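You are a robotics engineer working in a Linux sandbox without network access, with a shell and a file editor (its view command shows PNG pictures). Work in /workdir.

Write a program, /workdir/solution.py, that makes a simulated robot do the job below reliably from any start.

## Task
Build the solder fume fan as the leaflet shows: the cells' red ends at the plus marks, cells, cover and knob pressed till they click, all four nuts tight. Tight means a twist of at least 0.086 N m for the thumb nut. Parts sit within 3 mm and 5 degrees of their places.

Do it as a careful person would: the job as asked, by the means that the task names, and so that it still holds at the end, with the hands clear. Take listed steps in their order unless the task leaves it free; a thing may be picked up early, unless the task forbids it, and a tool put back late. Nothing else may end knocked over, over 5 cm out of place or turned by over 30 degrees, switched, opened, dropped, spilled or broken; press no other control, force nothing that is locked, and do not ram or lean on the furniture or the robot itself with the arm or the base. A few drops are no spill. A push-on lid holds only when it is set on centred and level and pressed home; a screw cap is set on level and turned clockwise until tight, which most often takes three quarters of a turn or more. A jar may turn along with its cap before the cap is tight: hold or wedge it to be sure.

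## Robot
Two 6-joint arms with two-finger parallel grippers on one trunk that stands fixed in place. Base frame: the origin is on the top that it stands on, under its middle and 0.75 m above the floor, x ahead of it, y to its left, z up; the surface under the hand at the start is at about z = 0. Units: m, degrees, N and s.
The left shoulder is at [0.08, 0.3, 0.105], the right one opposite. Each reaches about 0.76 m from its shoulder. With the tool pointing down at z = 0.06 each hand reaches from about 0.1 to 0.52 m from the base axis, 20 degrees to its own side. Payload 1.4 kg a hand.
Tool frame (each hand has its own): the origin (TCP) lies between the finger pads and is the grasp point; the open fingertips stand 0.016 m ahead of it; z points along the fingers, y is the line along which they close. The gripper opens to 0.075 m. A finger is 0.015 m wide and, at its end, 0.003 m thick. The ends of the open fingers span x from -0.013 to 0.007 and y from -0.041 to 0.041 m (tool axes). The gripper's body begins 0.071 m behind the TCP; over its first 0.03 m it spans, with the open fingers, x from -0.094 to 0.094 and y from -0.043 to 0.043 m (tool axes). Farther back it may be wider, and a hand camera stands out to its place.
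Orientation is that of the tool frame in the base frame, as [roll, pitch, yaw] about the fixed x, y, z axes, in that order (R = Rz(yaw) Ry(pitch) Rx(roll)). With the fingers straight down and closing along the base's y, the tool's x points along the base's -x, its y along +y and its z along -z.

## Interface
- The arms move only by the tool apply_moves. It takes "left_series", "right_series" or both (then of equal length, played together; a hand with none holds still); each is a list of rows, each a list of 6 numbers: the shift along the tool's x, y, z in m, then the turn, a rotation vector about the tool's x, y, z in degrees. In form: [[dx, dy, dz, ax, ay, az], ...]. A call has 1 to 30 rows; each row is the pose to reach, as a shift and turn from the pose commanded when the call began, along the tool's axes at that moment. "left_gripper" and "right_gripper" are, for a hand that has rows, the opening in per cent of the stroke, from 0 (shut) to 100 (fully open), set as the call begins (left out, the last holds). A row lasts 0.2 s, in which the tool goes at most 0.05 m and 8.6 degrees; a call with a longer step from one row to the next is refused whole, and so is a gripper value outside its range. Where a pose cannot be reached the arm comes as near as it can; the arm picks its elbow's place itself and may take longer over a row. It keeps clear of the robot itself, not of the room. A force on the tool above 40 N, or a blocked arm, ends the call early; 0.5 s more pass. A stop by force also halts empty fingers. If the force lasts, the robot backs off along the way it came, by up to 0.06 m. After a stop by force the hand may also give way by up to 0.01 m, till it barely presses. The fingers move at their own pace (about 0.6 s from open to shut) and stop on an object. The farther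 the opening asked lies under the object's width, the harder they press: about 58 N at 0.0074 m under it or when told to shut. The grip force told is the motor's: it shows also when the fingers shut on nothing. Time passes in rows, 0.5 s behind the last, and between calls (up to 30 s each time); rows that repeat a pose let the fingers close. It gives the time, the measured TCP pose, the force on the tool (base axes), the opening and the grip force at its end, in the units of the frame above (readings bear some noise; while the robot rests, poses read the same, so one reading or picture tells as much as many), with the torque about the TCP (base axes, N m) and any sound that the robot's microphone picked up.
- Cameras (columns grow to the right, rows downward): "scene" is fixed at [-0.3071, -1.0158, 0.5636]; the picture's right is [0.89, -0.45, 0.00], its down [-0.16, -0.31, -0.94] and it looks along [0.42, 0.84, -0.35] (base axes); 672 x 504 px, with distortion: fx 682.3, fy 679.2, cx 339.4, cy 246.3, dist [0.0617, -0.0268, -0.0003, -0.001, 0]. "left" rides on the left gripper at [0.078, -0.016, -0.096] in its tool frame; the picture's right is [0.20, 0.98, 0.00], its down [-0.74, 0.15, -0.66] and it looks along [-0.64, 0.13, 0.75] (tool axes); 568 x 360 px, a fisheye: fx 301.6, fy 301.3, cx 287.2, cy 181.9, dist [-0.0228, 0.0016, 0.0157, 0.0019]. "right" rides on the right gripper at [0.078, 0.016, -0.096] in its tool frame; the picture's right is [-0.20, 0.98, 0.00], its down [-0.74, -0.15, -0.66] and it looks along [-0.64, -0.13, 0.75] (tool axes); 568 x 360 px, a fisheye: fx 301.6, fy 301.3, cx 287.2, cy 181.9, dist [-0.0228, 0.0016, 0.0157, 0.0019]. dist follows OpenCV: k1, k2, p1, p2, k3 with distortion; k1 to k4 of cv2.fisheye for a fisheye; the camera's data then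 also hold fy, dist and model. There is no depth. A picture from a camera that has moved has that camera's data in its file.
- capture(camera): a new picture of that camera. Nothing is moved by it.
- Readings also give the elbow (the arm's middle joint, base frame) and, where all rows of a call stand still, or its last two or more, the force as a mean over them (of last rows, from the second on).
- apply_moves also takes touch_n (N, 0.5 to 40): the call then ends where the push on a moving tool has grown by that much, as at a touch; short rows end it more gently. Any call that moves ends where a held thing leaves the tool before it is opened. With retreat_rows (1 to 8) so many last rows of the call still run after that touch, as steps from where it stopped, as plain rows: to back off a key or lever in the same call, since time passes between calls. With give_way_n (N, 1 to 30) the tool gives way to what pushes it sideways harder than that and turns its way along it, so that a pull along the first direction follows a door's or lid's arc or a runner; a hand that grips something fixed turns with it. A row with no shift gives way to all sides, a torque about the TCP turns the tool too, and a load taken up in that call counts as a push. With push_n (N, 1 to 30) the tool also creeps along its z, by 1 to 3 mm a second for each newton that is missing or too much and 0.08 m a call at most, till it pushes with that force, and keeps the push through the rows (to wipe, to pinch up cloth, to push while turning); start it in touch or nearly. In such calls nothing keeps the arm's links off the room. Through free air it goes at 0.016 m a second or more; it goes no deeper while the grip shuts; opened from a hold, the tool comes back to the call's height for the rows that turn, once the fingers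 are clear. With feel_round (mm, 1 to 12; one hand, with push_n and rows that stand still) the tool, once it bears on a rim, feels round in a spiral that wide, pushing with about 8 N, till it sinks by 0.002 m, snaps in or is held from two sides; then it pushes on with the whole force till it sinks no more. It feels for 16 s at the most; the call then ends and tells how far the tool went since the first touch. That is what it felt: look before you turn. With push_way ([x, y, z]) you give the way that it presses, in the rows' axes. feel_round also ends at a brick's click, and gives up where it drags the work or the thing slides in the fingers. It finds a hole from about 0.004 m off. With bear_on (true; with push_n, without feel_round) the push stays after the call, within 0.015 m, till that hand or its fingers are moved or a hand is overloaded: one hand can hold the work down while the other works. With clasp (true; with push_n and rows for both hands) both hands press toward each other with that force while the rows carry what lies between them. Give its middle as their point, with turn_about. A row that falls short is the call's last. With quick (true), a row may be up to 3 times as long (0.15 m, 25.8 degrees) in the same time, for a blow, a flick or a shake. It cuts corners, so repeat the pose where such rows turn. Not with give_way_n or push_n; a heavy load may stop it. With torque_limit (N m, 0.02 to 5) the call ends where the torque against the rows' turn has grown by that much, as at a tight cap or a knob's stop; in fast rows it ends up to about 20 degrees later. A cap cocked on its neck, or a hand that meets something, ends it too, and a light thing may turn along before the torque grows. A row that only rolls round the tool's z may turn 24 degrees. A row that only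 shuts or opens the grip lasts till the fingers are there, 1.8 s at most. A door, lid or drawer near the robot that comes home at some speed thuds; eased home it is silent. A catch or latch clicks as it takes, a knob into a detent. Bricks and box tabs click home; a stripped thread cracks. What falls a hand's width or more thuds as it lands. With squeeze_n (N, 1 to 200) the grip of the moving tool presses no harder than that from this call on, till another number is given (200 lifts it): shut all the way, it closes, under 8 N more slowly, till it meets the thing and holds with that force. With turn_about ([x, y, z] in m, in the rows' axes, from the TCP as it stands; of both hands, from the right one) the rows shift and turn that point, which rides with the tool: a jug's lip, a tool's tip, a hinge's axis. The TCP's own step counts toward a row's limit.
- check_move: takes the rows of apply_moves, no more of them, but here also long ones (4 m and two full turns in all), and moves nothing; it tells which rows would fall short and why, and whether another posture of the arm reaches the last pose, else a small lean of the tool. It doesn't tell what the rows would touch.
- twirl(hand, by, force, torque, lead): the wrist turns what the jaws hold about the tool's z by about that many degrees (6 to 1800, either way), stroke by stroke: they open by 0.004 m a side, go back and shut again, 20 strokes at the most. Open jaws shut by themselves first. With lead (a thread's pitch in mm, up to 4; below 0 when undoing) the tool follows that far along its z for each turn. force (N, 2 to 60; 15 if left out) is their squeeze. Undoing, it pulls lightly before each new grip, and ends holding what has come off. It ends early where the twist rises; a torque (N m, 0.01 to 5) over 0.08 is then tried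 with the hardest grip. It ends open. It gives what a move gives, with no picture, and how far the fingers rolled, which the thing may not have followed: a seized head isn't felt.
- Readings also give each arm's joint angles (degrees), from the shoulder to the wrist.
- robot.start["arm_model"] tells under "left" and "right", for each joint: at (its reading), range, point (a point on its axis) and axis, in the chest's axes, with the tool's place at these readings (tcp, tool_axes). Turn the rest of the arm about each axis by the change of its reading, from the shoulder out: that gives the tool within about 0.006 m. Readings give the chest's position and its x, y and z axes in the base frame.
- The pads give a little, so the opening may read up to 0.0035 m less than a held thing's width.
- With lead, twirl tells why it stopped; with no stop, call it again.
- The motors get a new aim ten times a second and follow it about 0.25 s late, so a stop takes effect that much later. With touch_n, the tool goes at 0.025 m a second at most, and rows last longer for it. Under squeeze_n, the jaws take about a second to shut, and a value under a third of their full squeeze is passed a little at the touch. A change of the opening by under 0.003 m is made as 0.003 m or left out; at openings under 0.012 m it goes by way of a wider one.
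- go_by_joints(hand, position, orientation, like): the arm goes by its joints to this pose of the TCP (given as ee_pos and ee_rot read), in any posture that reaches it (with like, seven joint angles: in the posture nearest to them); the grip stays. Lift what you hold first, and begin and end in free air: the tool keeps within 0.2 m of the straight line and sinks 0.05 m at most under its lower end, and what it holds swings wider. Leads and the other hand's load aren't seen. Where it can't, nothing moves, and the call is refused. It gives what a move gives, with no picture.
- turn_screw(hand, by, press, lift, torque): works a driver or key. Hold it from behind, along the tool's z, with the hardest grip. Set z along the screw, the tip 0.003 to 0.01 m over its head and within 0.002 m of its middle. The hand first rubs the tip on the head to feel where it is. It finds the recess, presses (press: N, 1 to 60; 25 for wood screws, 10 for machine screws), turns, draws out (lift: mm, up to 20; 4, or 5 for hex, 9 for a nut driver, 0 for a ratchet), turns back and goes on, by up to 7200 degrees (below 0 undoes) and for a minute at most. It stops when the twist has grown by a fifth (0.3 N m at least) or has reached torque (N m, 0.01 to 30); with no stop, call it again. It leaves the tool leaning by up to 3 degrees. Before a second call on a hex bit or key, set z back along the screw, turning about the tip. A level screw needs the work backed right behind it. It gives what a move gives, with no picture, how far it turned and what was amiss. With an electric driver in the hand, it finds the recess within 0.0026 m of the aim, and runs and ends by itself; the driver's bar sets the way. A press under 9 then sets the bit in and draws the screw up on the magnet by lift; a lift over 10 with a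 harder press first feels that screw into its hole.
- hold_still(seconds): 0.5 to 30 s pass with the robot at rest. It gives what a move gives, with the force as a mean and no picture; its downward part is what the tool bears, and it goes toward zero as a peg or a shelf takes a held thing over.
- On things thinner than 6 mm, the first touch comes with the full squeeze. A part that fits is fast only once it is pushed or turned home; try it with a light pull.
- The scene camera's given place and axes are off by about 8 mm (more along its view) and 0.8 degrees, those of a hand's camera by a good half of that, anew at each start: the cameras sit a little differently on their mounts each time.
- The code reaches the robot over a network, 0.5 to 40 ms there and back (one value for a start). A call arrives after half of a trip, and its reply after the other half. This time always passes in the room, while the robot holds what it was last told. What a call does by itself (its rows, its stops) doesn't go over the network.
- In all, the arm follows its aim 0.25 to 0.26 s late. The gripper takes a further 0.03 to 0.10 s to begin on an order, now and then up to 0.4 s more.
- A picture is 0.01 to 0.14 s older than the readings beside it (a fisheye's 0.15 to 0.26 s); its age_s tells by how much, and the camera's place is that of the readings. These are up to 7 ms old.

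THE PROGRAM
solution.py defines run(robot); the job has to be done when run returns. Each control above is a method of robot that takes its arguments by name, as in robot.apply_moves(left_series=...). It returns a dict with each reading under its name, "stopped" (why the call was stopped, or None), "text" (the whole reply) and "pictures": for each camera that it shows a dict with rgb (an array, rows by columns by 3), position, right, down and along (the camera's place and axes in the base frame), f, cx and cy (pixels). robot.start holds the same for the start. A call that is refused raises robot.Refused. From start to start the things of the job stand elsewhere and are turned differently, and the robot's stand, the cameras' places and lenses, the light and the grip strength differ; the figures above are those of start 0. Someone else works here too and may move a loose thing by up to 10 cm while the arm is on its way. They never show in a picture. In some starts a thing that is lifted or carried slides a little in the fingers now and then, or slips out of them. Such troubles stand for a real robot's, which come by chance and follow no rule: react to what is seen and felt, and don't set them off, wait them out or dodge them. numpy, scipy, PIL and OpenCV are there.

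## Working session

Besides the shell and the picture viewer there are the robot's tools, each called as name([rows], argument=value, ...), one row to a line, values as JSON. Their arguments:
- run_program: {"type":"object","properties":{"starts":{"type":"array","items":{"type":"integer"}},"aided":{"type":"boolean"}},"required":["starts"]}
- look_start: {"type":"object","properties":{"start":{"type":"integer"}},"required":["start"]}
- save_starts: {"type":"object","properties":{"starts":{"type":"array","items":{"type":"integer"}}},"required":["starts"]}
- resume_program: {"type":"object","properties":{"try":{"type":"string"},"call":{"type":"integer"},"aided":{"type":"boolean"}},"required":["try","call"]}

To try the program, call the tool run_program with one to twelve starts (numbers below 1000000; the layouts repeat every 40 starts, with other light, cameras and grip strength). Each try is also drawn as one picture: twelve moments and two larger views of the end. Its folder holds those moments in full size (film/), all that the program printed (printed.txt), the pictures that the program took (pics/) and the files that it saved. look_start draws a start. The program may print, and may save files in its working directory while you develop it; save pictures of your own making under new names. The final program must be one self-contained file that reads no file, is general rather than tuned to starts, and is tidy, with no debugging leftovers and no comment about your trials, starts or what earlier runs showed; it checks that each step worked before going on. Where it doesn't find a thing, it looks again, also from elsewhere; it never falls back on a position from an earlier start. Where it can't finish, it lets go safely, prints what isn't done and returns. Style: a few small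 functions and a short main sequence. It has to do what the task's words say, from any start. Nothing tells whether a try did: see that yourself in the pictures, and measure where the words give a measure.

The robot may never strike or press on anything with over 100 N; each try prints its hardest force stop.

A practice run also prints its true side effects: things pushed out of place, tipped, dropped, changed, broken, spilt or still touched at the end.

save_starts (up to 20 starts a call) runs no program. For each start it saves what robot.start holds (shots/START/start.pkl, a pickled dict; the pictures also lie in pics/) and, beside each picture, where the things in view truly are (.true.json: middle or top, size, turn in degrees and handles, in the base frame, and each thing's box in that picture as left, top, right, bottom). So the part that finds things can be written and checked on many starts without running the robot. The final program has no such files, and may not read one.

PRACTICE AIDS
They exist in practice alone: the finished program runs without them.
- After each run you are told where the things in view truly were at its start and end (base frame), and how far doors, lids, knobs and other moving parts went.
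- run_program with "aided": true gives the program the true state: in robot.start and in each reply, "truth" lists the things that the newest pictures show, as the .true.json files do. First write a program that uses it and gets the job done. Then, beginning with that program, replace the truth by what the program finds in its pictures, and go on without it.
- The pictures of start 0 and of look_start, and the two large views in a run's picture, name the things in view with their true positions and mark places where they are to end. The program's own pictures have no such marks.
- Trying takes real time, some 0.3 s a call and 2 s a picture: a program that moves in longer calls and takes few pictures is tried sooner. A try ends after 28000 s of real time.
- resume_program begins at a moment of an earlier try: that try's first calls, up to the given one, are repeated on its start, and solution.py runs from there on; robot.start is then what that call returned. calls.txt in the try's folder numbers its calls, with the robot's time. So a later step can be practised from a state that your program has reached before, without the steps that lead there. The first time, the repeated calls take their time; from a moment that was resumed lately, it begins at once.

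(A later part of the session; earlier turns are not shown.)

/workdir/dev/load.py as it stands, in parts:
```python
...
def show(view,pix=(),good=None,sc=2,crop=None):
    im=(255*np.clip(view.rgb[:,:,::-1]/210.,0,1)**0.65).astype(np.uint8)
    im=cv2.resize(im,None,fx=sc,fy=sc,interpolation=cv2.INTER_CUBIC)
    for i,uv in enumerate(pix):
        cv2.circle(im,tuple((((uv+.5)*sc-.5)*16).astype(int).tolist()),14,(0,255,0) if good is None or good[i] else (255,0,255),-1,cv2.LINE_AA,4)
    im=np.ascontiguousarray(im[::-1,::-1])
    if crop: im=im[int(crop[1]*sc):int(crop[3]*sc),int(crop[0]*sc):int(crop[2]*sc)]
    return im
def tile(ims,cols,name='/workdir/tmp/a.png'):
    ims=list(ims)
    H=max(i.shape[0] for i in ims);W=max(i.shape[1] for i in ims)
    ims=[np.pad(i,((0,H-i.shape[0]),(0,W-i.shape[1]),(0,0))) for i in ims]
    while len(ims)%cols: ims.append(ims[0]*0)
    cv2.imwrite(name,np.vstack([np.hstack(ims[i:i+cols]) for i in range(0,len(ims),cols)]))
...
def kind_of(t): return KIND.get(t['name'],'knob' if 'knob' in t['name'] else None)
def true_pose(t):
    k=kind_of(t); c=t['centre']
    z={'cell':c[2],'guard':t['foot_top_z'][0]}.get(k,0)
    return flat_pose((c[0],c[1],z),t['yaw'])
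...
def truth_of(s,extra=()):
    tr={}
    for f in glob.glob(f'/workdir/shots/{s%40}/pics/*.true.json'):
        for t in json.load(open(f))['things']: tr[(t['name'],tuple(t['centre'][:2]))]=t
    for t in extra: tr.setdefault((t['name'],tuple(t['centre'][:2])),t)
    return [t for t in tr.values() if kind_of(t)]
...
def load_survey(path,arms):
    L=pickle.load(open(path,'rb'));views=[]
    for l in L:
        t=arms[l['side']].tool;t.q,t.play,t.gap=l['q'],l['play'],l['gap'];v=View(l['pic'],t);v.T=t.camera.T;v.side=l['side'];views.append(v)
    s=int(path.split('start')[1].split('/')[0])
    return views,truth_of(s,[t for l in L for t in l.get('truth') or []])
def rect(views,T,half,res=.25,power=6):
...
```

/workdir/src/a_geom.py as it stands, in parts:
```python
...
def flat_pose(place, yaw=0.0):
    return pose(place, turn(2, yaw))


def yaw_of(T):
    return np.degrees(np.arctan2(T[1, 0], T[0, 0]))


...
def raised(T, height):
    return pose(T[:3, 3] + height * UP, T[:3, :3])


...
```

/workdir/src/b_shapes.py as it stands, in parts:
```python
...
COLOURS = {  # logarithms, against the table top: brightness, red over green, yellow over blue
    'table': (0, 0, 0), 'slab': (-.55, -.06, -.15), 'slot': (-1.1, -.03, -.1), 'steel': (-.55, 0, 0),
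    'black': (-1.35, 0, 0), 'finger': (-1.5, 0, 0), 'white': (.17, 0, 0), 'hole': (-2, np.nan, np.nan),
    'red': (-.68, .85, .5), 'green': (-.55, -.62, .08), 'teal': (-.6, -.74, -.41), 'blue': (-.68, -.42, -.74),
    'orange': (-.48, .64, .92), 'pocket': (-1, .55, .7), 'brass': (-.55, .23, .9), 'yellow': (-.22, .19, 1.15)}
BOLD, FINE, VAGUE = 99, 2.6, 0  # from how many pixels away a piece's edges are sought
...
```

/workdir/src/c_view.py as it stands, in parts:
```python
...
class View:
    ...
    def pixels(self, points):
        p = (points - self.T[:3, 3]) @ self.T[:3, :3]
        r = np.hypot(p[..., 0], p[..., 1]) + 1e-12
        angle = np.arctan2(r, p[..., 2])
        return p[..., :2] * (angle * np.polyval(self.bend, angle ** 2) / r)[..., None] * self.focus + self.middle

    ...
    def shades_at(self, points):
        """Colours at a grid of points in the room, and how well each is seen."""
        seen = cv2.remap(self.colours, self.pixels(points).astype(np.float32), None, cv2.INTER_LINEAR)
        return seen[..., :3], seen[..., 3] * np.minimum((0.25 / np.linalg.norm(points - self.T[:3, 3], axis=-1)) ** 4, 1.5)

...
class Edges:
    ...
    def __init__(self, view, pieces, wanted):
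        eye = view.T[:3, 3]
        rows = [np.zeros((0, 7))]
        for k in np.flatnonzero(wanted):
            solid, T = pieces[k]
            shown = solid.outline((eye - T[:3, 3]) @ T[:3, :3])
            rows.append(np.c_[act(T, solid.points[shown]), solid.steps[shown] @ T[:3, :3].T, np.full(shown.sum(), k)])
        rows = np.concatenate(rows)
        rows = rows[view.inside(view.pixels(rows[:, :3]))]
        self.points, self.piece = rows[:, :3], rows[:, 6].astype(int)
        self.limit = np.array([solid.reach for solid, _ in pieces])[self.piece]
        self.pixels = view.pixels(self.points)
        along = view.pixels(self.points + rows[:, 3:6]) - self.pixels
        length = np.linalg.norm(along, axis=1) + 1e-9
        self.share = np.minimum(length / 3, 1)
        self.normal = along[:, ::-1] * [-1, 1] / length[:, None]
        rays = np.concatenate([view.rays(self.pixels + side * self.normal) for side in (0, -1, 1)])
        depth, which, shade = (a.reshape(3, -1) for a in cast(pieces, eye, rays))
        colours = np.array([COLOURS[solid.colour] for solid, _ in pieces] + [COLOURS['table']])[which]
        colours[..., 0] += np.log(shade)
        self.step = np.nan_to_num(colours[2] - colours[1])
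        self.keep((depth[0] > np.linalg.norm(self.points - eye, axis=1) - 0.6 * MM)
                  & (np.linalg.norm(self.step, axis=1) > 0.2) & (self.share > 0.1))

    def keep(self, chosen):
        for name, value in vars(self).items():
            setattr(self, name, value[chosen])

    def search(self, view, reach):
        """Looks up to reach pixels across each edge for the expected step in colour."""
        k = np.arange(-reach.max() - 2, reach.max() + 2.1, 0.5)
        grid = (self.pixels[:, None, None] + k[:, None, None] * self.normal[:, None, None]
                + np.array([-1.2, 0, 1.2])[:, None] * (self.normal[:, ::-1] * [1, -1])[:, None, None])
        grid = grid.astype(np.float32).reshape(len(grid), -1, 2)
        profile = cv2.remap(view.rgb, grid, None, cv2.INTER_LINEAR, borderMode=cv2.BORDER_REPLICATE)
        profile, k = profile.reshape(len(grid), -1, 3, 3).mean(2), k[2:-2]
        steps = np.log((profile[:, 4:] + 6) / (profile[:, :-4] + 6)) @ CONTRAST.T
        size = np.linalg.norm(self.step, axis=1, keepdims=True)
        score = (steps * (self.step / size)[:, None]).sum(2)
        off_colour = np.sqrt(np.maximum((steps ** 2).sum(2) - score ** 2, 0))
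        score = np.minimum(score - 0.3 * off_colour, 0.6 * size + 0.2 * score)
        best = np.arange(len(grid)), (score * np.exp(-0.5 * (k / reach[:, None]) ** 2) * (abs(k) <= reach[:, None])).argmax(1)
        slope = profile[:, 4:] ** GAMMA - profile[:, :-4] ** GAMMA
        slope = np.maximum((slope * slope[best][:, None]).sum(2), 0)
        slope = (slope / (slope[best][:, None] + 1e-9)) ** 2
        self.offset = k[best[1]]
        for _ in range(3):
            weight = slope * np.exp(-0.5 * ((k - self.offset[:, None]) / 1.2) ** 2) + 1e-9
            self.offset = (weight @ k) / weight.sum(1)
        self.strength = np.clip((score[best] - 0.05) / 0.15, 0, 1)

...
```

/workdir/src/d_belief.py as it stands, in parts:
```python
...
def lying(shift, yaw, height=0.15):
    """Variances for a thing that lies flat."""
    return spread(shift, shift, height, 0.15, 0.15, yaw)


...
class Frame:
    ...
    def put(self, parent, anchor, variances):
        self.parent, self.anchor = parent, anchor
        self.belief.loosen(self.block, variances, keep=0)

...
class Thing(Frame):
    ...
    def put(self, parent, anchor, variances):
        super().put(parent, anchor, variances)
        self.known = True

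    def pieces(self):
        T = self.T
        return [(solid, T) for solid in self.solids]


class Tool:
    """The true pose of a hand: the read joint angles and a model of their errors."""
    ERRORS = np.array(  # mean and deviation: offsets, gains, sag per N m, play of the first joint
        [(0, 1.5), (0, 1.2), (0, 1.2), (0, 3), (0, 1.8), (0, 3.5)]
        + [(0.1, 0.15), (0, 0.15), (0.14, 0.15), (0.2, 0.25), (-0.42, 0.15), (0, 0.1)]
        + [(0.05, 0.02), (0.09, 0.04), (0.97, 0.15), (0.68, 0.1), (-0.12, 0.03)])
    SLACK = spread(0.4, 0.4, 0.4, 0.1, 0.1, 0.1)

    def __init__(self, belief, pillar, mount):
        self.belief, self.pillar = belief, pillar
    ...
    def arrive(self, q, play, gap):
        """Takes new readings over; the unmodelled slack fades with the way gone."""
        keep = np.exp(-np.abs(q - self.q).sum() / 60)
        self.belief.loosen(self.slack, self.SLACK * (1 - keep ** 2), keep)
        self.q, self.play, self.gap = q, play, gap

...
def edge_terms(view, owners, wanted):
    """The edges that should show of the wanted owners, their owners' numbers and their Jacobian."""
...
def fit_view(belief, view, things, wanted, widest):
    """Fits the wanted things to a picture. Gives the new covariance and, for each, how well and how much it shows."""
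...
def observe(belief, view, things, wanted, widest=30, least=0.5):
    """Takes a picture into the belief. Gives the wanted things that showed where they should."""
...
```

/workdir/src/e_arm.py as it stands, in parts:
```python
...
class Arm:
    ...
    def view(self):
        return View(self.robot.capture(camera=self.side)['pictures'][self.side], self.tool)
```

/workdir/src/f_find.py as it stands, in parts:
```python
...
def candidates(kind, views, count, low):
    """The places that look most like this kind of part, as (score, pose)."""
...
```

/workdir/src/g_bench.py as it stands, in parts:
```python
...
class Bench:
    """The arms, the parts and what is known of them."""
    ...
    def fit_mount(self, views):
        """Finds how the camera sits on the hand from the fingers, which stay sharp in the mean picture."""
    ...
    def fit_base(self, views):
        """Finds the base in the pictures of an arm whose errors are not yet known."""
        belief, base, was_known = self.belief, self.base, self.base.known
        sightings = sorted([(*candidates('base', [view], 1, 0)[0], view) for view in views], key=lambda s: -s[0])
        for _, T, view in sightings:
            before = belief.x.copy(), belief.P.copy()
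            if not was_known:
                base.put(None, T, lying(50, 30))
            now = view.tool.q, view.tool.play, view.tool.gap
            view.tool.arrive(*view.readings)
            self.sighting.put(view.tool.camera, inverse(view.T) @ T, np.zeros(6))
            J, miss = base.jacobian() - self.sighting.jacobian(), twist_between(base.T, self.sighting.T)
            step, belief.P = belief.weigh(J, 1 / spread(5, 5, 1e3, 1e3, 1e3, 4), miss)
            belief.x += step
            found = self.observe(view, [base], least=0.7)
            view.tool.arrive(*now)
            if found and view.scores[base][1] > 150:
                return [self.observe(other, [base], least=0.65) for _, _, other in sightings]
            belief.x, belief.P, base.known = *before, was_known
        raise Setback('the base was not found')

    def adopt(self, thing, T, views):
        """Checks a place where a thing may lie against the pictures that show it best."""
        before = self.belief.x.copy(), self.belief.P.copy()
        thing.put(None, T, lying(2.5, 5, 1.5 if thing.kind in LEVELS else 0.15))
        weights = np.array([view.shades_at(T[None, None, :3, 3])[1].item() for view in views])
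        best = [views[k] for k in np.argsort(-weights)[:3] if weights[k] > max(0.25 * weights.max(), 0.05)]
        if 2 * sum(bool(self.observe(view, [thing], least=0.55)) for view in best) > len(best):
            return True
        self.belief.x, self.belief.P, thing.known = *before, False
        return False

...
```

```bash
cd /workdir; cat dev/load.py dev/harness.py dev/t_stock.py solution.py
```

```text
import glob,os,pickle,json,time,sys
os.environ.setdefault('OMP_NUM_THREADS','1');os.environ.setdefault('OPENBLAS_NUM_THREADS','1')
for _f in sorted(glob.glob('/workdir/src/*.py')): exec(compile(open(_f).read(),_f,'exec'))
np.set_printoptions(linewidth=200,suppress=True,precision=2)
def show(view,pix=(),good=None,sc=2,crop=None):
    im=(255*np.clip(view.rgb[:,:,::-1]/210.,0,1)**0.65).astype(np.uint8)
    im=cv2.resize(im,None,fx=sc,fy=sc,interpolation=cv2.INTER_CUBIC)
    for i,uv in enumerate(pix):
        cv2.circle(im,tuple((((uv+.5)*sc-.5)*16).astype(int).tolist()),14,(0,255,0) if good is None or good[i] else (255,0,255),-1,cv2.LINE_AA,4)
    im=np.ascontiguousarray(im[::-1,::-1])
    if crop: im=im[int(crop[1]*sc):int(crop[3]*sc),int(crop[0]*sc):int(crop[2]*sc)]
    return im
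def tile(ims,cols,name='/workdir/tmp/a.png'):
    ims=list(ims)
    H=max(i.shape[0] for i in ims);W=max(i.shape[1] for i in ims)
    ims=[np.pad(i,((0,H-i.shape[0]),(0,W-i.shape[1]),(0,0))) for i in ims]
    while len(ims)%cols: ims.append(ims[0]*0)
    cv2.imwrite(name,np.vstack([np.hstack(ims[i:i+cols]) for i in range(0,len(ims),cols)]))
KIND={'fume fan base':'base','rubber spacer':'spacer','square fan':'fan','filter frame':'frame','carbon filter':'filter','fan guard':'guard','round cell':'cell','thumb nut':'nut','cell cover':'cover'}
def kind_of(t): return KIND.get(t['name'],'knob' if 'knob' in t['name'] else None)
def true_pose(t):
    k=kind_of(t); c=t['centre']
    z={'cell':c[2],'guard':t['foot_top_z'][0]}.get(k,0)
    return flat_pose((c[0],c[1],z),t['yaw'])
def nominal(side):
    s=1 if side=='left' else -1
    return pose((.0782,-s*.0163,-.0958),Rotation.from_euler('xyz',(-41.04,0,90-s*11.705),degrees=True).as_matrix())
PIL={'left':np.array([.06,.3,.105]),'right':np.array([.06,-.3,.105])}
def truth_of(s,extra=()):
    tr={}
    for f in glob.glob(f'/workdir/shots/{s%40}/pics/*.true.json'):
        for t in json.load(open(f))['things']: tr[(t['name'],tuple(t['centre'][:2]))]=t
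    for t in extra: tr.setdefault((t['name'],tuple(t['centre'][:2])),t)
    return [t for t in tr.values() if kind_of(t)]
class FakeRobot:
    start=pickle.load(open('/workdir/shots/0/start.pkl','rb'))
def load_survey(path,arms):
    L=pickle.load(open(path,'rb'));views=[]
    for l in L:
        t=arms[l['side']].tool;t.q,t.play,t.gap=l['q'],l['play'],l['gap'];v=View(l['pic'],t);v.T=t.camera.T;v.side=l['side'];views.append(v)
    s=int(path.split('start')[1].split('/')[0])
    return views,truth_of(s,[t for l in L for t in l.get('truth') or []])
def rect(views,T,half,res=.25,power=6):
    g=np.arange(-half,half,res)*MM;X,Y=np.meshgrid(g,-g);P=act(T,np.stack([X,Y,0*X],-1));acc=0;W=1e-12
    for v in views:
        px=v.pixels(P);e=v.T[:3,3];d=np.linalg.norm(P-e,axis=-1);s=slice(None,None,8)
        Tt=v.T@inverse(v.tool.camera.local);pcs=[(so,Tt@pose((0,sd*v.gap/2,0))) for sd in FINGERS for so in FINGERS[sd]]+[(PALM,Tt)]
        free=np.isinf(cast(pcs,e,((P-e)/d[...,None])[s,s].reshape(-1,3))[0]).reshape(d[s,s].shape)
        free=cv2.resize(cv2.erode(free.astype(np.uint8),np.ones((3,3))),d.shape[::-1])
        w=(v.inside(px)*free*(.2/d)**power)[...,None];acc=acc+w*cv2.remap(v.rgb,px.astype(np.float32),None,cv2.INTER_CUBIC);W=W+w
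    im=(255*np.clip(acc/W/210,0,1)**.65).astype(np.uint8)[:,:,::-1].copy()
    for k in np.arange(-(half//10)*10,half,10): 
        i=int((k+half)/res);im[i,:6]=im[:6,i]=(0,0,255)
    return im
def calibrated(path):
    B=Belief();arms={s:Arm(FakeRobot,s,B) for s in PIL};views,tr=load_survey(path,arms);things=[]
    for t in tr:
        th=Thing(B,kind_of(t)); th.put(None,true_pose(t),spread(1,1,.15,.15,.15,1)); things.append(th)
    P0=B.P.copy()
    for p in range(3):
        B.P=P0.copy()
        for v in views: observe(B,v,things,things)
    return B,arms,views,things
import load,pickle,time,numpy as np
class Proxy:
    """logs calls; survives pickling"""
    real=None; n=0; log=[]; aided=None
    Refused=Exception
    def __init__(s,robot): Proxy.real=robot; Proxy.Refused=robot.Refused
    def __getstate__(s): return {}
    def __setstate__(s,d): pass
    @property
    def start(s): return Proxy.real.start
    def __getattr__(s,name):
        if name.startswith('__'): raise AttributeError(name)
        def call(**kw):
            o=getattr(Proxy.real,name)(**kw); Proxy.n+=1
            Proxy.log.append((Proxy.n,name,kw,{k:v for k,v in o.items() if k!='pictures'}))
            if o.get('truth'):
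                for t in o['truth']: Proxy.last_truth=o['truth']
            return o
        return call
def note(*a):
    with open('notes.txt','a') as f: print(Proxy.n,*a,file=f)
def checkpoint(name,state): pickle.dump((Proxy.n,state),open(f'ck_{name}.pkl','wb')); note('CHECKPOINT',name)
def restore(path):
    Proxy.n,state=pickle.load(open(path,'rb')); return state
def finish(): pickle.dump(Proxy.log,open('calls.pkl','wb'))
from load import *
paths=[p for p in sorted(glob.glob('/workdir/runs/*/survey.pkl')) if not sys.argv[1:] or any(a in p for a in sys.argv[1:])]
def one(path):
    b=Bench(FakeRobot);arms={a.side:a for a in b.arms};views,tr=load_survey(path,arms);t0=time.time()
    try: b.take_stock(views)
    except Setback as e: return f'{path} {e}'
    pr=[];un=[]
    for t in b.things:
        ts=[true_pose(x) for x in tr if kind_of(x)==t.kind]
        if not t.known: un.append('MISSING '+t.kind);continue
        d=[np.linalg.norm((t.T-x)[:2,3]) for x in ts]
        if d and min(d)<.03: pr.append((t,ts[np.argmin(d)]))
        elif t.kind!='knob': un.append(f'?{t.kind}{t.T[:2,3]}')
    P=np.array([t.T[:2,3] for t,_ in pr]);Q=np.array([x[:2,3] for _,x in pr]);p=(P-P.mean(0))@[1,1j];q=(Q-Q.mean(0))@[1,1j];r=np.vdot(p,q);r/=abs(r);e=abs(p*r-q)*1e3
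    sy=lambda t:SYMMETRY[t.kind] or 1e-9
    ye=[abs((yaw_of(t.T)+np.degrees(np.angle(r))-yaw_of(x)+sy(t)/2)%sy(t)-sy(t)/2) for t,x in pr];ze=[abs(t.T[2,3]-x[2,3])*1e3 for t,x in pr]
    pickle.dump((b,views),open(path.replace('survey','stock'),'wb'))
    return '%s %.0fs shift %s rot %.1f err med %.1f max %.1f(%s) yaw %.1f(%s) z %.1f(%s) fing %.2f %s'%(path[14:-11],time.time()-t0,(P-Q).mean(0)*1e3,np.degrees(np.angle(r)),np.median(e),e.max(),pr[e.argmax()][0].kind,max(ye),pr[np.argmax(ye)][0].kind,max(ze),pr[np.argmax(ze)][0].kind,min(np.median([v.scores[v.tool][0] for v in views if v.side==s]) for s in arms),un)
import multiprocessing as mp
cv2.setNumThreads(1)
with mp.Pool(2) as p:
    for r in p.imap(one,paths): print(r)
import sys; sys.path.insert(0,'/workdir/dev')
from load import *
from harness import *
SURVEY=[(.30,.30,.14,0,0),(.34,.16,.14,20,5),(.28,.04,.135,10,10),(.17,.15,.15,-15,0),(.18,.20,.16,75,0),(.14,.12,.14,120,0),(.30,.10,.135,130,0),(.29,.32,.15,105,0)]
def run(robot):
    r=Proxy(robot);B=Belief();A={s:Arm(r,s,B) for s in ('left','right')};out=[]
    for a in A.values():
        for x,y,z,h,l in SURVEY:
            a.travel(a.eased(pointing_down((x,a.sign*y,z),-a.sign*h,l)))
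            o=r.capture(camera=a.side);out.append(dict(side=a.side,pic=o['pictures'][a.side],q=a.tool.q,play=a.tool.play,gap=a.tool.gap,truth=o.get('truth')))
        a.travel(pointing_down((.27,a.sign*.37,.16),a.sign*15))
    pickle.dump(out,open('survey.pkl','wb'));finish()
```

View /workdir/start0/pics/000_scene.png

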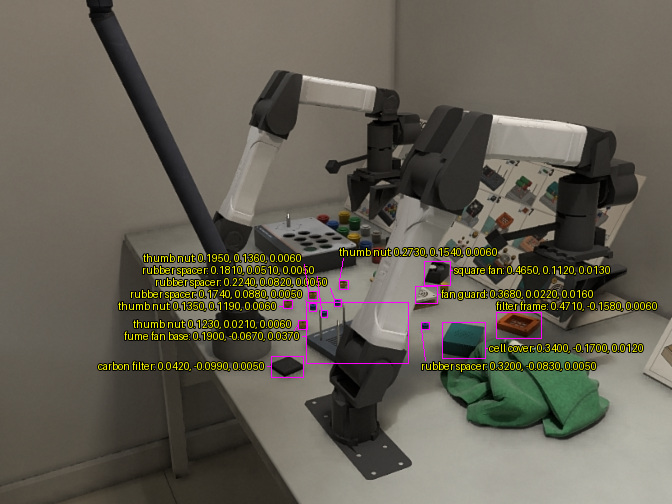

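```bash
cd /workdir; ls runs runs/010_start6 runs/010_start6/* | head -60; python3 -c "
import json
d=json.load(open('shots/0/pics/000_scene.true.json'))
for t in d['things']: print(t)
print({k:v for k,v in d.items() if k!='things'})
"
```

```text
runs/010_start6/calls.pkl
runs/010_start6/calls.txt
runs/010_start6/film.png
runs/010_start6/printed.txt
runs/010_start6/solution.py
runs/010_start6/stock.pkl
runs/010_start6/survey.pkl

runs:
002_start1
004_start4
005_start4
006_start12
006_start14
006_start3
007_start0
008_start0
009_start0
010_start1
010_start10
010_start2
010_start5
010_start6
010_start7
010_start8
010_start9

runs/010_start6:
calls.pkl
calls.txt
film
film.png
pics
printed.txt
solution.py
stock.pkl
survey.pkl

runs/010_start6/film:
00_0s.png
01_7s.png
02_13s.png
03_13s.png
04_18s.png
05_25s.png
06_32s.png
07_38s.png
08_43s.png
09_43s.png
10_51s.png
11_51s.png

runs/010_start6/pics:
000_left.json
000_left.png
000_right.json
000_right.png
000_scene.json
000_scene.png
002_left.json
{'name': 'fume fan base', 'centre': [0.19, -0.067, 0.037], 'size': [0.162, 0.092, 0.073], 'yaw': -170.0, 'tilt': 0, 'foot_top_z': [0.0, 0.073], 'box': [306, 302, 408, 363]}
{'name': 'rubber spacer', 'centre': [0.224, 0.082, 0.005], 'size': [0.013, 0.013, 0.009], 'yaw': 175.0, 'tilt': 0, 'foot_top_z': [0.0, 0.009], 'box': [334, 299, 341, 306]}
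{'name': 'rubber spacer', 'centre': [0.174, 0.088, 0.005], 'size': [0.013, 0.013, 0.009], 'yaw': 149.0, 'tilt': 0, 'foot_top_z': [0.0, 0.009], 'box': [309, 303, 316, 311]}
{'name': 'rubber spacer', 'centre': [0.181, 0.051, 0.005], 'size': [0.013, 0.013, 0.009], 'yaw': 111.0, 'tilt': 0, 'foot_top_z': [0.0, 0.009], 'box': [321, 310, 327, 317]}
{'name': 'rubber spacer', 'centre': [0.32, -0.083, 0.005], 'size': [0.013, 0.013, 0.009], 'yaw': 92.0, 'tilt': 0, 'foot_top_z': [0.0, 0.009], 'box': [421, 322, 429, 329]}
{'name': 'square fan', 'centre': [0.465, 0.112, 0.013], 'size': [0.06, 0.06, 0.025], 'yaw': -55.0, 'tilt': 0, 'foot_top_z': [0.0, 0.025], 'box': [424, 261, 450, 285]}
{'name': 'filter frame', 'centre': [0.471, -0.158, 0.006], 'size': [0.06, 0.06, 0.012], 'yaw': -156.0, 'tilt': 0, 'foot_top_z': [0.0, 0.012], 'box': [496, 312, 541, 338]}
{'name': 'carbon filter', 'centre': [0.042, -0.099, 0.005], 'size': [0.039, 0.039, 0.009], 'yaw': -76.0, 'tilt': 0, 'foot_top_z': [0.0, 0.01], 'box': [271, 356, 303, 377]}
{'name': 'fan guard', 'centre': [0.368, 0.022, 0.016], 'size': [0.06, 0.06, 0.005], 'yaw': -92.0, 'tilt': 0, 'foot_top_z': [0.013, 0.018], 'box': [415, 286, 437, 303]}
{'name': 'round cell', 'centre': [0.352, 0.121, 0.014], 'size': [0.065, 0.018, 0.018], 'yaw': -92.0, 'tilt': 0, 'foot_top_z': [0.005, 0.023]}
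{'name': 'round cell', 'centre': [0.39, 0.12, 0.014], 'size': [0.065, 0.018, 0.018], 'yaw': 88.0, 'tilt': 0, 'foot_top_z': [0.005, 0.023]}
{'name': 'thumb nut', 'centre': [0.135, 0.119, 0.006], 'size': [0.017, 0.017, 0.012], 'yaw': 124.0, 'tilt': 0, 'foot_top_z': [0.0, 0.012], 'box': [283, 300, 292, 308]}
{'name': 'thumb nut', 'centre': [0.123, 0.021, 0.006], 'size': [0.017, 0.017, 0.012], 'yaw': -149.0, 'tilt': 0, 'foot_top_z': [0.0, 0.012], 'box': [298, 320, 307, 329]}
{'name': 'thumb nut', 'centre': [0.195, 0.136, 0.006], 'size': [0.017, 0.017, 0.012], 'yaw': -33.0, 'tilt': 0, 'foot_top_z': [0.0, 0.012], 'box': [308, 291, 317, 299]}
{'name': 'thumb nut', 'centre': [0.273, 0.154, 0.006], 'size': [0.017, 0.017, 0.012], 'yaw': 137.0, 'tilt': 0, 'foot_top_z': [0.0, 0.012], 'box': [339, 280, 348, 289]}
{'name': 'cell cover', 'centre': [0.34, -0.17, 0.012], 'size': [0.076, 0.058, 0.024], 'yaw': -139.0, 'tilt': 0, 'foot_top_z': [0.0, 0.024], 'box': [442, 322, 485, 358]}
{'time_s': 0.0}
```

```bash
cd /workdir/dev; cat > t_dbg.py <<'EOF'
from load import *
path='/workdir/runs/010_start8/survey.pkl'
b=Bench(FakeRobot);arms={a.side:a for a in b.arms};views,tr=load_survey(path,arms)
print([true_pose(t)[:2,3] for t in tr if kind_of(t)=='base'],[t['yaw'] for t in tr if kind_of(t)=='base'])
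for arm in b.arms:
    own=[v for v in views if v.tool is arm.tool]
    b.fit_mount(own)
    print(arm.side,b.belief.x[arm.tool.camera.block]*[1e3,1e3,1e3,57,57,57],[round(v.scores[v.tool][0],2) for v in own])
    for v in own:
        s,T=candidates('base',[v],1,0)[0];print(round(s,2),T[:2,3],yaw_of(T))
    try: b.fit_base(own)
    except Setback as e: print(e)
    print([np.round(v.scores.get(b.base,(0,0)),2) for v in own])
tile([show(v,sc=.5) for v in views],4)
EOF
python3 t_dbg.py
```

```text
[array([ 0.17, -0.13])] [2.0]
left [ 1.94 -2.43 -4.98 -0.7  -0.17  0.22] [np.float64(0.9), np.float64(0.81), np.float64(0.93), np.float64(0.81), np.float64(0.96), np.float64(0.74), np.float64(1.0), np.float64(0.93)]
0.19 [0.46 0.04] 12.0
0.18 [0.56 0.43] -108.00000000000001
0.3 [0.32 0.2 ] -18.000000000000014
0.33 [0.12 0.39] -12.000000000000032
0.2 [-0.09 -0.11] -138.00000000000003
0.25 [ 0.16 -0.11] 0.0
0.38 [ 0.16 -0.11] 0.0
0.25 [0.02 0.25] 12.0
the base was not found
[array([0., 0.]), array([0., 0.]), array([0., 0.]), array([0., 0.]), array([0., 0.]), array([  0.9 , 145.89]), array([0., 0.]), array([0., 0.])]
right [ 4.29 -1.31  1.03  0.07 -0.28 -0.14] [np.float64(0.97), np.float64(0.9), np.float64(0.97), np.float64(0.94), np.float64(0.96), np.float64(0.67), np.float64(0.93), np.float64(0.89)]
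0.23 [ 0.46 -0.03] -12.000000000000032
0.22 [ 0.38 -0.05] -120.00000000000001
0.27 [0.28 0.15] -5.999999999999997
0.43 [ 0.16 -0.15] 6.000000000000001
0.46 [ 0.16 -0.15] 0.0
0.51 [ 0.17 -0.15] 0.0
0.48 [ 0.15 -0.15] 0.0
0.32 [ 0.04 -0.34] -78.0
[array([0., 0.]), array([0., 0.]), array([  0.95, 128.93]), array([  0.93, 516.09]), array([  0.89, 658.46]), array([  0.87, 518.22]), array([  0.94, 582.03]), array([0., 0.])]
```

View /workdir/tmp/a.png

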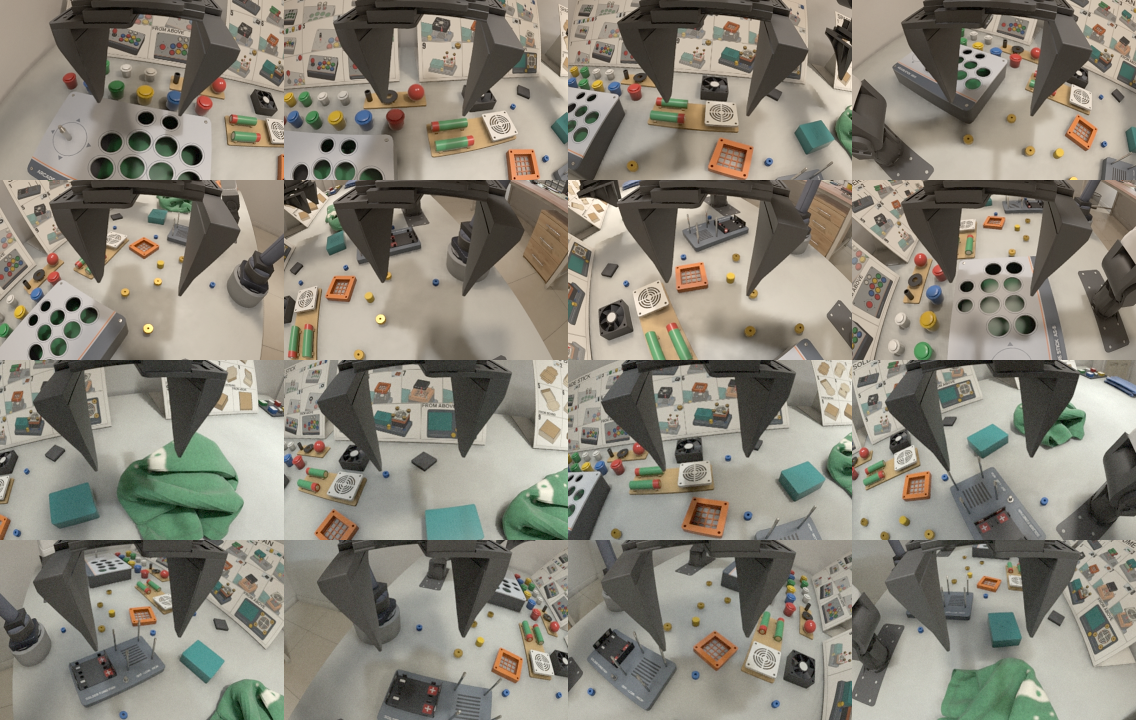

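```bash
cd /workdir/dev; cat > t_dbg.py <<'EOF'
from load import *
ims=[]
for s,kinds in ((6,('nut','knob')),(7,('cell',))):
    path=f'/workdir/runs/010_start{s}/stock.pkl'
    import __main__
    b,views=pickle.load(open(path,'rb'));tr=truth_of(s)
    print([(kind_of(t),t['centre'],t['yaw']) for t in tr if kind_of(t) in kinds])
    for t in b.things:
        if t.kind in kinds and t.known:
            print(t.kind,t.T[:3,3]*1e3,yaw_of(t.T))
            im=rect(views,raised(flat_pose(t.T[:3,3]),.012 if s==6 else .005),25 if s==6 else 60,.25 if s==6 else .6);ims.append(im)
    for k in kinds:
        for lv in LEVELS.get(k,(0,)): print(k,lv,[(round(float(sc),2),*(T[:2,3]*1e3).round().tolist(),round(yaw_of(T))) for sc,T in candidates(k,views,6,lv)])
tile(ims,4)
EOF
python3 t_dbg.py
```

```text
[('nut', [0.061, 0.107, 0.006], -40.0), ('nut', [0.178, 0.118, 0.006], 103.0), ('nut', [0.174, 0.159, 0.006], 16.0), ('nut', [0.295, 0.118, 0.006], -79.0)]
nut [290.45 117.33   0.08] -1.2637062251025608
nut [ 54.98 104.44  -0.02] 0.40009877085144396
nut [173.04 115.79  -0.03] 1.7912536325363
nut [ 279.92 -191.47    0.25] 2.3047522473023228
nut 0 [(0.69, 290.0, 117.0, 0), (0.59, 55.0, 105.0, 0), (0.58, 173.0, 116.0, 0), (0.53, 169.0, 158.0, 0), (0.35, 169.0, -34.0, 0), (0.34, 158.0, 16.0, 0)]
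knob 0 [(0.75, 280.0, -190.0, 0), (0.52, 290.0, 118.0, 0), (0.49, 56.0, 106.0, 0), (0.33, 174.0, 116.0, 0), (0.26, 406.0, 358.0, 0), (0.26, 170.0, 158.0, 0)]
[('cell', [0.346, 0.171, 0.014], -90.0), ('cell', [0.384, 0.171, 0.014], 90.0)]
cell [368.87 172.15  13.81] -90.29672102778636
cell [406.94 171.3   13.86] 89.77394184737685
cell 14 [(0.59, 366.0, 172.0, -90), (0.55, 406.0, 172.0, 90), (0.29, 406.0, 146.0, -90), (0.29, 418.0, 212.0, 70), (0.28, 270.0, -292.0, 140), (0.28, 452.0, 220.0, 130)]
cell 9 [(0.54, 370.0, 172.0, -90), (0.48, 410.0, 172.0, 90), (0.29, 422.0, 214.0, 70), (0.29, 370.0, 198.0, 90), (0.28, 450.0, 220.0, 120), (0.28, 270.0, -292.0, 150)]
```

View /workdir/tmp/a.png

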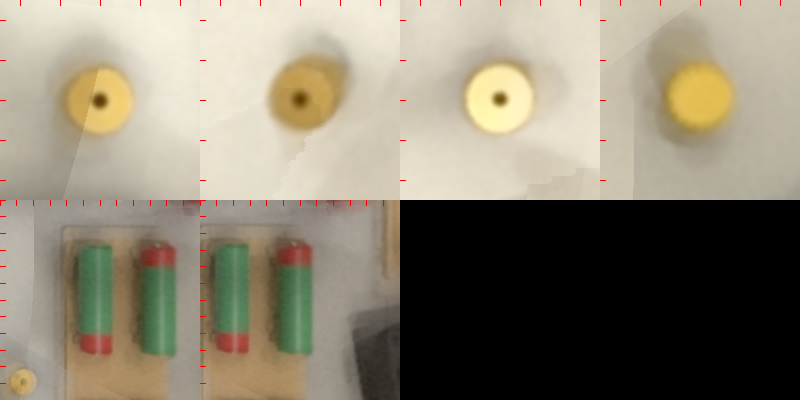

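```bash
cd /workdir; python3 - <<'EOF'
import re
s=open('src/d_belief.py').read()
s=s.replace('''        return [(solid, T) for solid in self.solids]


class Tool''','''        return [(solid, T) for solid in self.solids]

    def mistaken(self, view):
        """A nut and the knob look alike but for the nut's hole."""
        if self.kind not in ('nut', 'knob'):
            return False
        top = np.stack(np.meshgrid(np.arange(-4, 4.1, 0.5), np.arange(-4, 4.1, 0.5), 13.5 if self.kind == 'knob' else 12), -1)
        brightness = view.shades_at(act(self.T, top[:, :, 0] * MM))[0][..., 0]
        return (np.median(brightness) - brightness.min() > 0.2) != (self.kind == 'nut')


class Tool''')
open('src/d_belief.py','w').write(s)
s=open('src/g_bench.py').read()
s=s.replace('''        if 2 * sum(bool(self.observe(view, [thing], least=0.55)) for view in best) > len(best):
            return True''','''        agreeing = [view for view in best if self.observe(view, [thing], least=0.55)]
        if 2 * len(agreeing) > len(best) and not thing.mistaken(agreeing[0]):
            return True''')
s=s.replace("view.scores[base][1] > 150","view.scores[base][1] > 100")
open('src/g_bench.py','w').write(s)
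s=open('dev/t_stock.py').read()
s=s.replace("        d=[np.linalg.norm((t.T-x)[:2,3]) for x in ts]","        d=[np.linalg.norm((t.T-x-off)[:2,3]) for x in ts]").replace("    pr=[];un=[]","    pr=[];un=[];off=b.base.T-[true_pose(x) for x in tr if kind_of(x)=='base'][0]")
open('dev/t_stock.py','w').write(s)
EOF
cd dev; cat > t_dbg.py <<'EOF'
from load import *
b,views=pickle.load(open('/workdir/runs/010_start6/stock.pkl','rb'))
n=[t for t in b.things if t.kind=='nut'][3]
ims=[]
for br in ((-.55,.23,.9),(-.25,.2,.8)):
  COLOURS['brass']=br
  for T in [flat_pose((.169,.158,0))]+[t.T for t in b.things if t.kind=='nut'][:3]:
    w=np.array([v.shades_at(T[None,None,:3,3])[1].item() for v in views]);x=b.belief.x.copy(),b.belief.P.copy()
    others=[t for t in b.things if t.kind=='nut' and t is not n]
    for o in others:o.known=False
    n.put(None,T,lying(2.5,5));r=[]
    for k in np.argsort(-w)[:3]:
        v=views[k];v.tool.arrive(*v.readings);P,sc=fit_view(b.belief,v,b.things,[n],30);r.append((round(w[k],2),*np.round(sc[n],2),n.mistaken(v)))
        if br[0]<-.5:
            e,o,J=edge_terms(v,[v.tool,n],[n]);c=v.size-1-v.pixels(n.T[:3,3]);ims.append(show(v,e.pixels,sc=3,crop=(max(c[0]-25,0),max(c[1]-25,0),c[0]+25,c[1]+25)))
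    print([tuple(map(float,a)) for a in r]);b.belief.x,b.belief.P=x
    for o in others:o.known=True
tile(ims,6)
EOF
python3 t_dbg.py
```

```text
[(1.18, 0.58, 29.61, 0.0), (0.84, 0.98, 38.12, 0.0), (0.62, 0.62, 34.29, 0.0)]
[(1.18, 0.9, 40.67, 0.0), (1.1, 0.88, 22.29, 0.0), (0.99, 0.98, 38.78, 0.0)]
[(0.65, 0.87, 29.37, 0.0), (0.37, 0.88, 30.29, 0.0), (0.21, 0.65, 24.8, 0.0)]
[(1.0, 0.6, 39.86, 0.0), (0.87, 0.95, 37.68, 0.0), (0.57, 0.79, 33.56, 0.0)]
[(1.17, 0.68, 30.57, 0.0), (0.84, 1.0, 38.12, 0.0), (0.62, 0.67, 34.28, 0.0)]
[(1.18, 0.91, 40.67, 0.0), (1.12, 1.0, 22.3, 0.0), (0.99, 0.98, 38.78, 0.0)]
[(0.65, 0.9, 29.37, 0.0), (0.37, 0.88, 30.29, 0.0), (0.21, 0.65, 24.8, 0.0)]
[(1.0, 0.6, 39.86, 0.0), (0.87, 1.0, 37.68, 0.0), (0.57, 0.79, 33.56, 0.0)]
```

View /workdir/tmp/a.png

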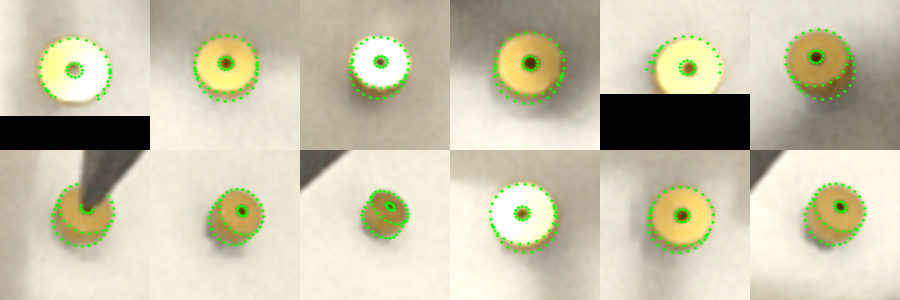

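```bash
cd /workdir; python3 - <<'EOF'
s=open('src/c_view.py').read()
s=s.replace('''        self.step = np.nan_to_num(colours[2] - colours[1])
        self.keep((depth[0] > np.linalg.norm(self.points - eye, axis=1) - 0.6 * MM)
                  & (np.linalg.norm(self.step, axis=1) > 0.2) & (self.share > 0.1))''','''        shiny = np.array([solid.colour == 'brass' for solid, _ in pieces] + [False])[which] & (shade > 0.97)
        colours = np.stack([colours, np.where(shiny[..., None], COLOURS['glint'], colours)], 2)
        self.step = np.nan_to_num(colours[2] - colours[1])
        self.keep((depth[0] > np.linalg.norm(self.points - eye, axis=1) - 0.6 * MM)
                  & (np.linalg.norm(self.step[:, 0], axis=1) > 0.2) & (self.share > 0.1))''')
s=s.replace('''        size = np.linalg.norm(self.step, axis=1, keepdims=True)
        score = (steps * (self.step / size)[:, None]).sum(2)
        off_colour = np.sqrt(np.maximum((steps ** 2).sum(2) - score ** 2, 0))
        score = np.minimum(score - 0.3 * off_colour, 0.6 * size + 0.2 * score)
''','''        size = np.linalg.norm(self.step, axis=2, keepdims=True) + 1e-9
        score = self.step / size @ steps.swapaxes(1, 2)
        off_colour = np.sqrt(np.maximum((steps ** 2).sum(2)[:, None] - score ** 2, 0))
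        score = np.minimum(score - 0.3 * off_colour, 0.6 * size + 0.2 * score).max(1)
''')
open('src/c_view.py','w').write(s)
s=open('src/b_shapes.py').read()
s=s.replace("'brass': (-.55, .23, .9), 'yellow': (-.22, .19, 1.15)}","'brass': (-.45, .22, .85), 'glint': (.3, .02, .2),\n    'yellow': (-.22, .19, 1.15)}")
open('src/b_shapes.py','w').write(s)
EOF
cd dev; sed -i 's/for br in .*/for br in [(-.45,.22,.85)]:/; s/^tile.*//' t_dbg.py; python3 t_dbg.py; python3 t_stock.py
```

```text
[(1.18, 0.94, 29.6, 0.0), (0.84, 0.98, 38.12, 0.0), (0.62, 0.98, 34.28, 0.0)]
[(1.18, 0.92, 40.67, 0.0), (1.1, 0.92, 22.3, 0.0), (0.99, 0.98, 38.78, 0.0)]
[(0.65, 0.87, 29.37, 0.0), (0.37, 0.88, 30.29, 0.0), (0.21, 0.66, 24.8, 0.0)]
[(1.0, 0.89, 39.85, 0.0), (0.87, 1.0, 37.68, 0.0), (0.57, 0.82, 33.56, 0.0)]
007_start0 26s shift [ 2.45 -4.98] rot 0.2 err med 0.7 max 1.3(nut) yaw 0.5(cover) z 0.2(base) fing 0.93 []
010_start1 27s shift [ 1.87 -0.65] rot -0.5 err med 0.8 max 1.3(spacer) yaw 0.5(frame) z 0.2(base) fing 0.93 []
010_start10 26s shift [-14.58   2.  ] rot -0.2 err med 0.6 max 1.6(cell) yaw 0.5(frame) z 0.3(base) fing 0.88 []
010_start2 26s shift [-10.97  -6.26] rot 0.2 err med 0.7 max 1.5(cell) yaw 0.4(base) z 0.3(cell) fing 0.93 []
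010_start5 25s shift [0.39 4.02] rot -0.3 err med 0.7 max 1.4(spacer) yaw 0.5(base) z 0.5(cell) fing 0.92 []
010_start6 25s shift [-4.16 -1.5 ] rot -0.3 err med 0.9 max 1.5(spacer) yaw 0.6(fan) z 0.3(base) fing 0.94 []
010_start7 24s shift [21.69  0.56] rot 0.3 err med 0.7 max 1.2(filter) yaw 0.4(base) z 0.2(base) fing 0.89 []
010_start8 25s shift [11.4  -1.17] rot 0.3 err med 0.5 max 1.1(cell) yaw 0.4(base) z 0.2(base) fing 0.92 []
010_start9 25s shift [-7.78  1.54] rot -0.4 err med 0.6 max 1.2(filter) yaw 0.3(cover) z 0.2(base) fing 0.94 []
```

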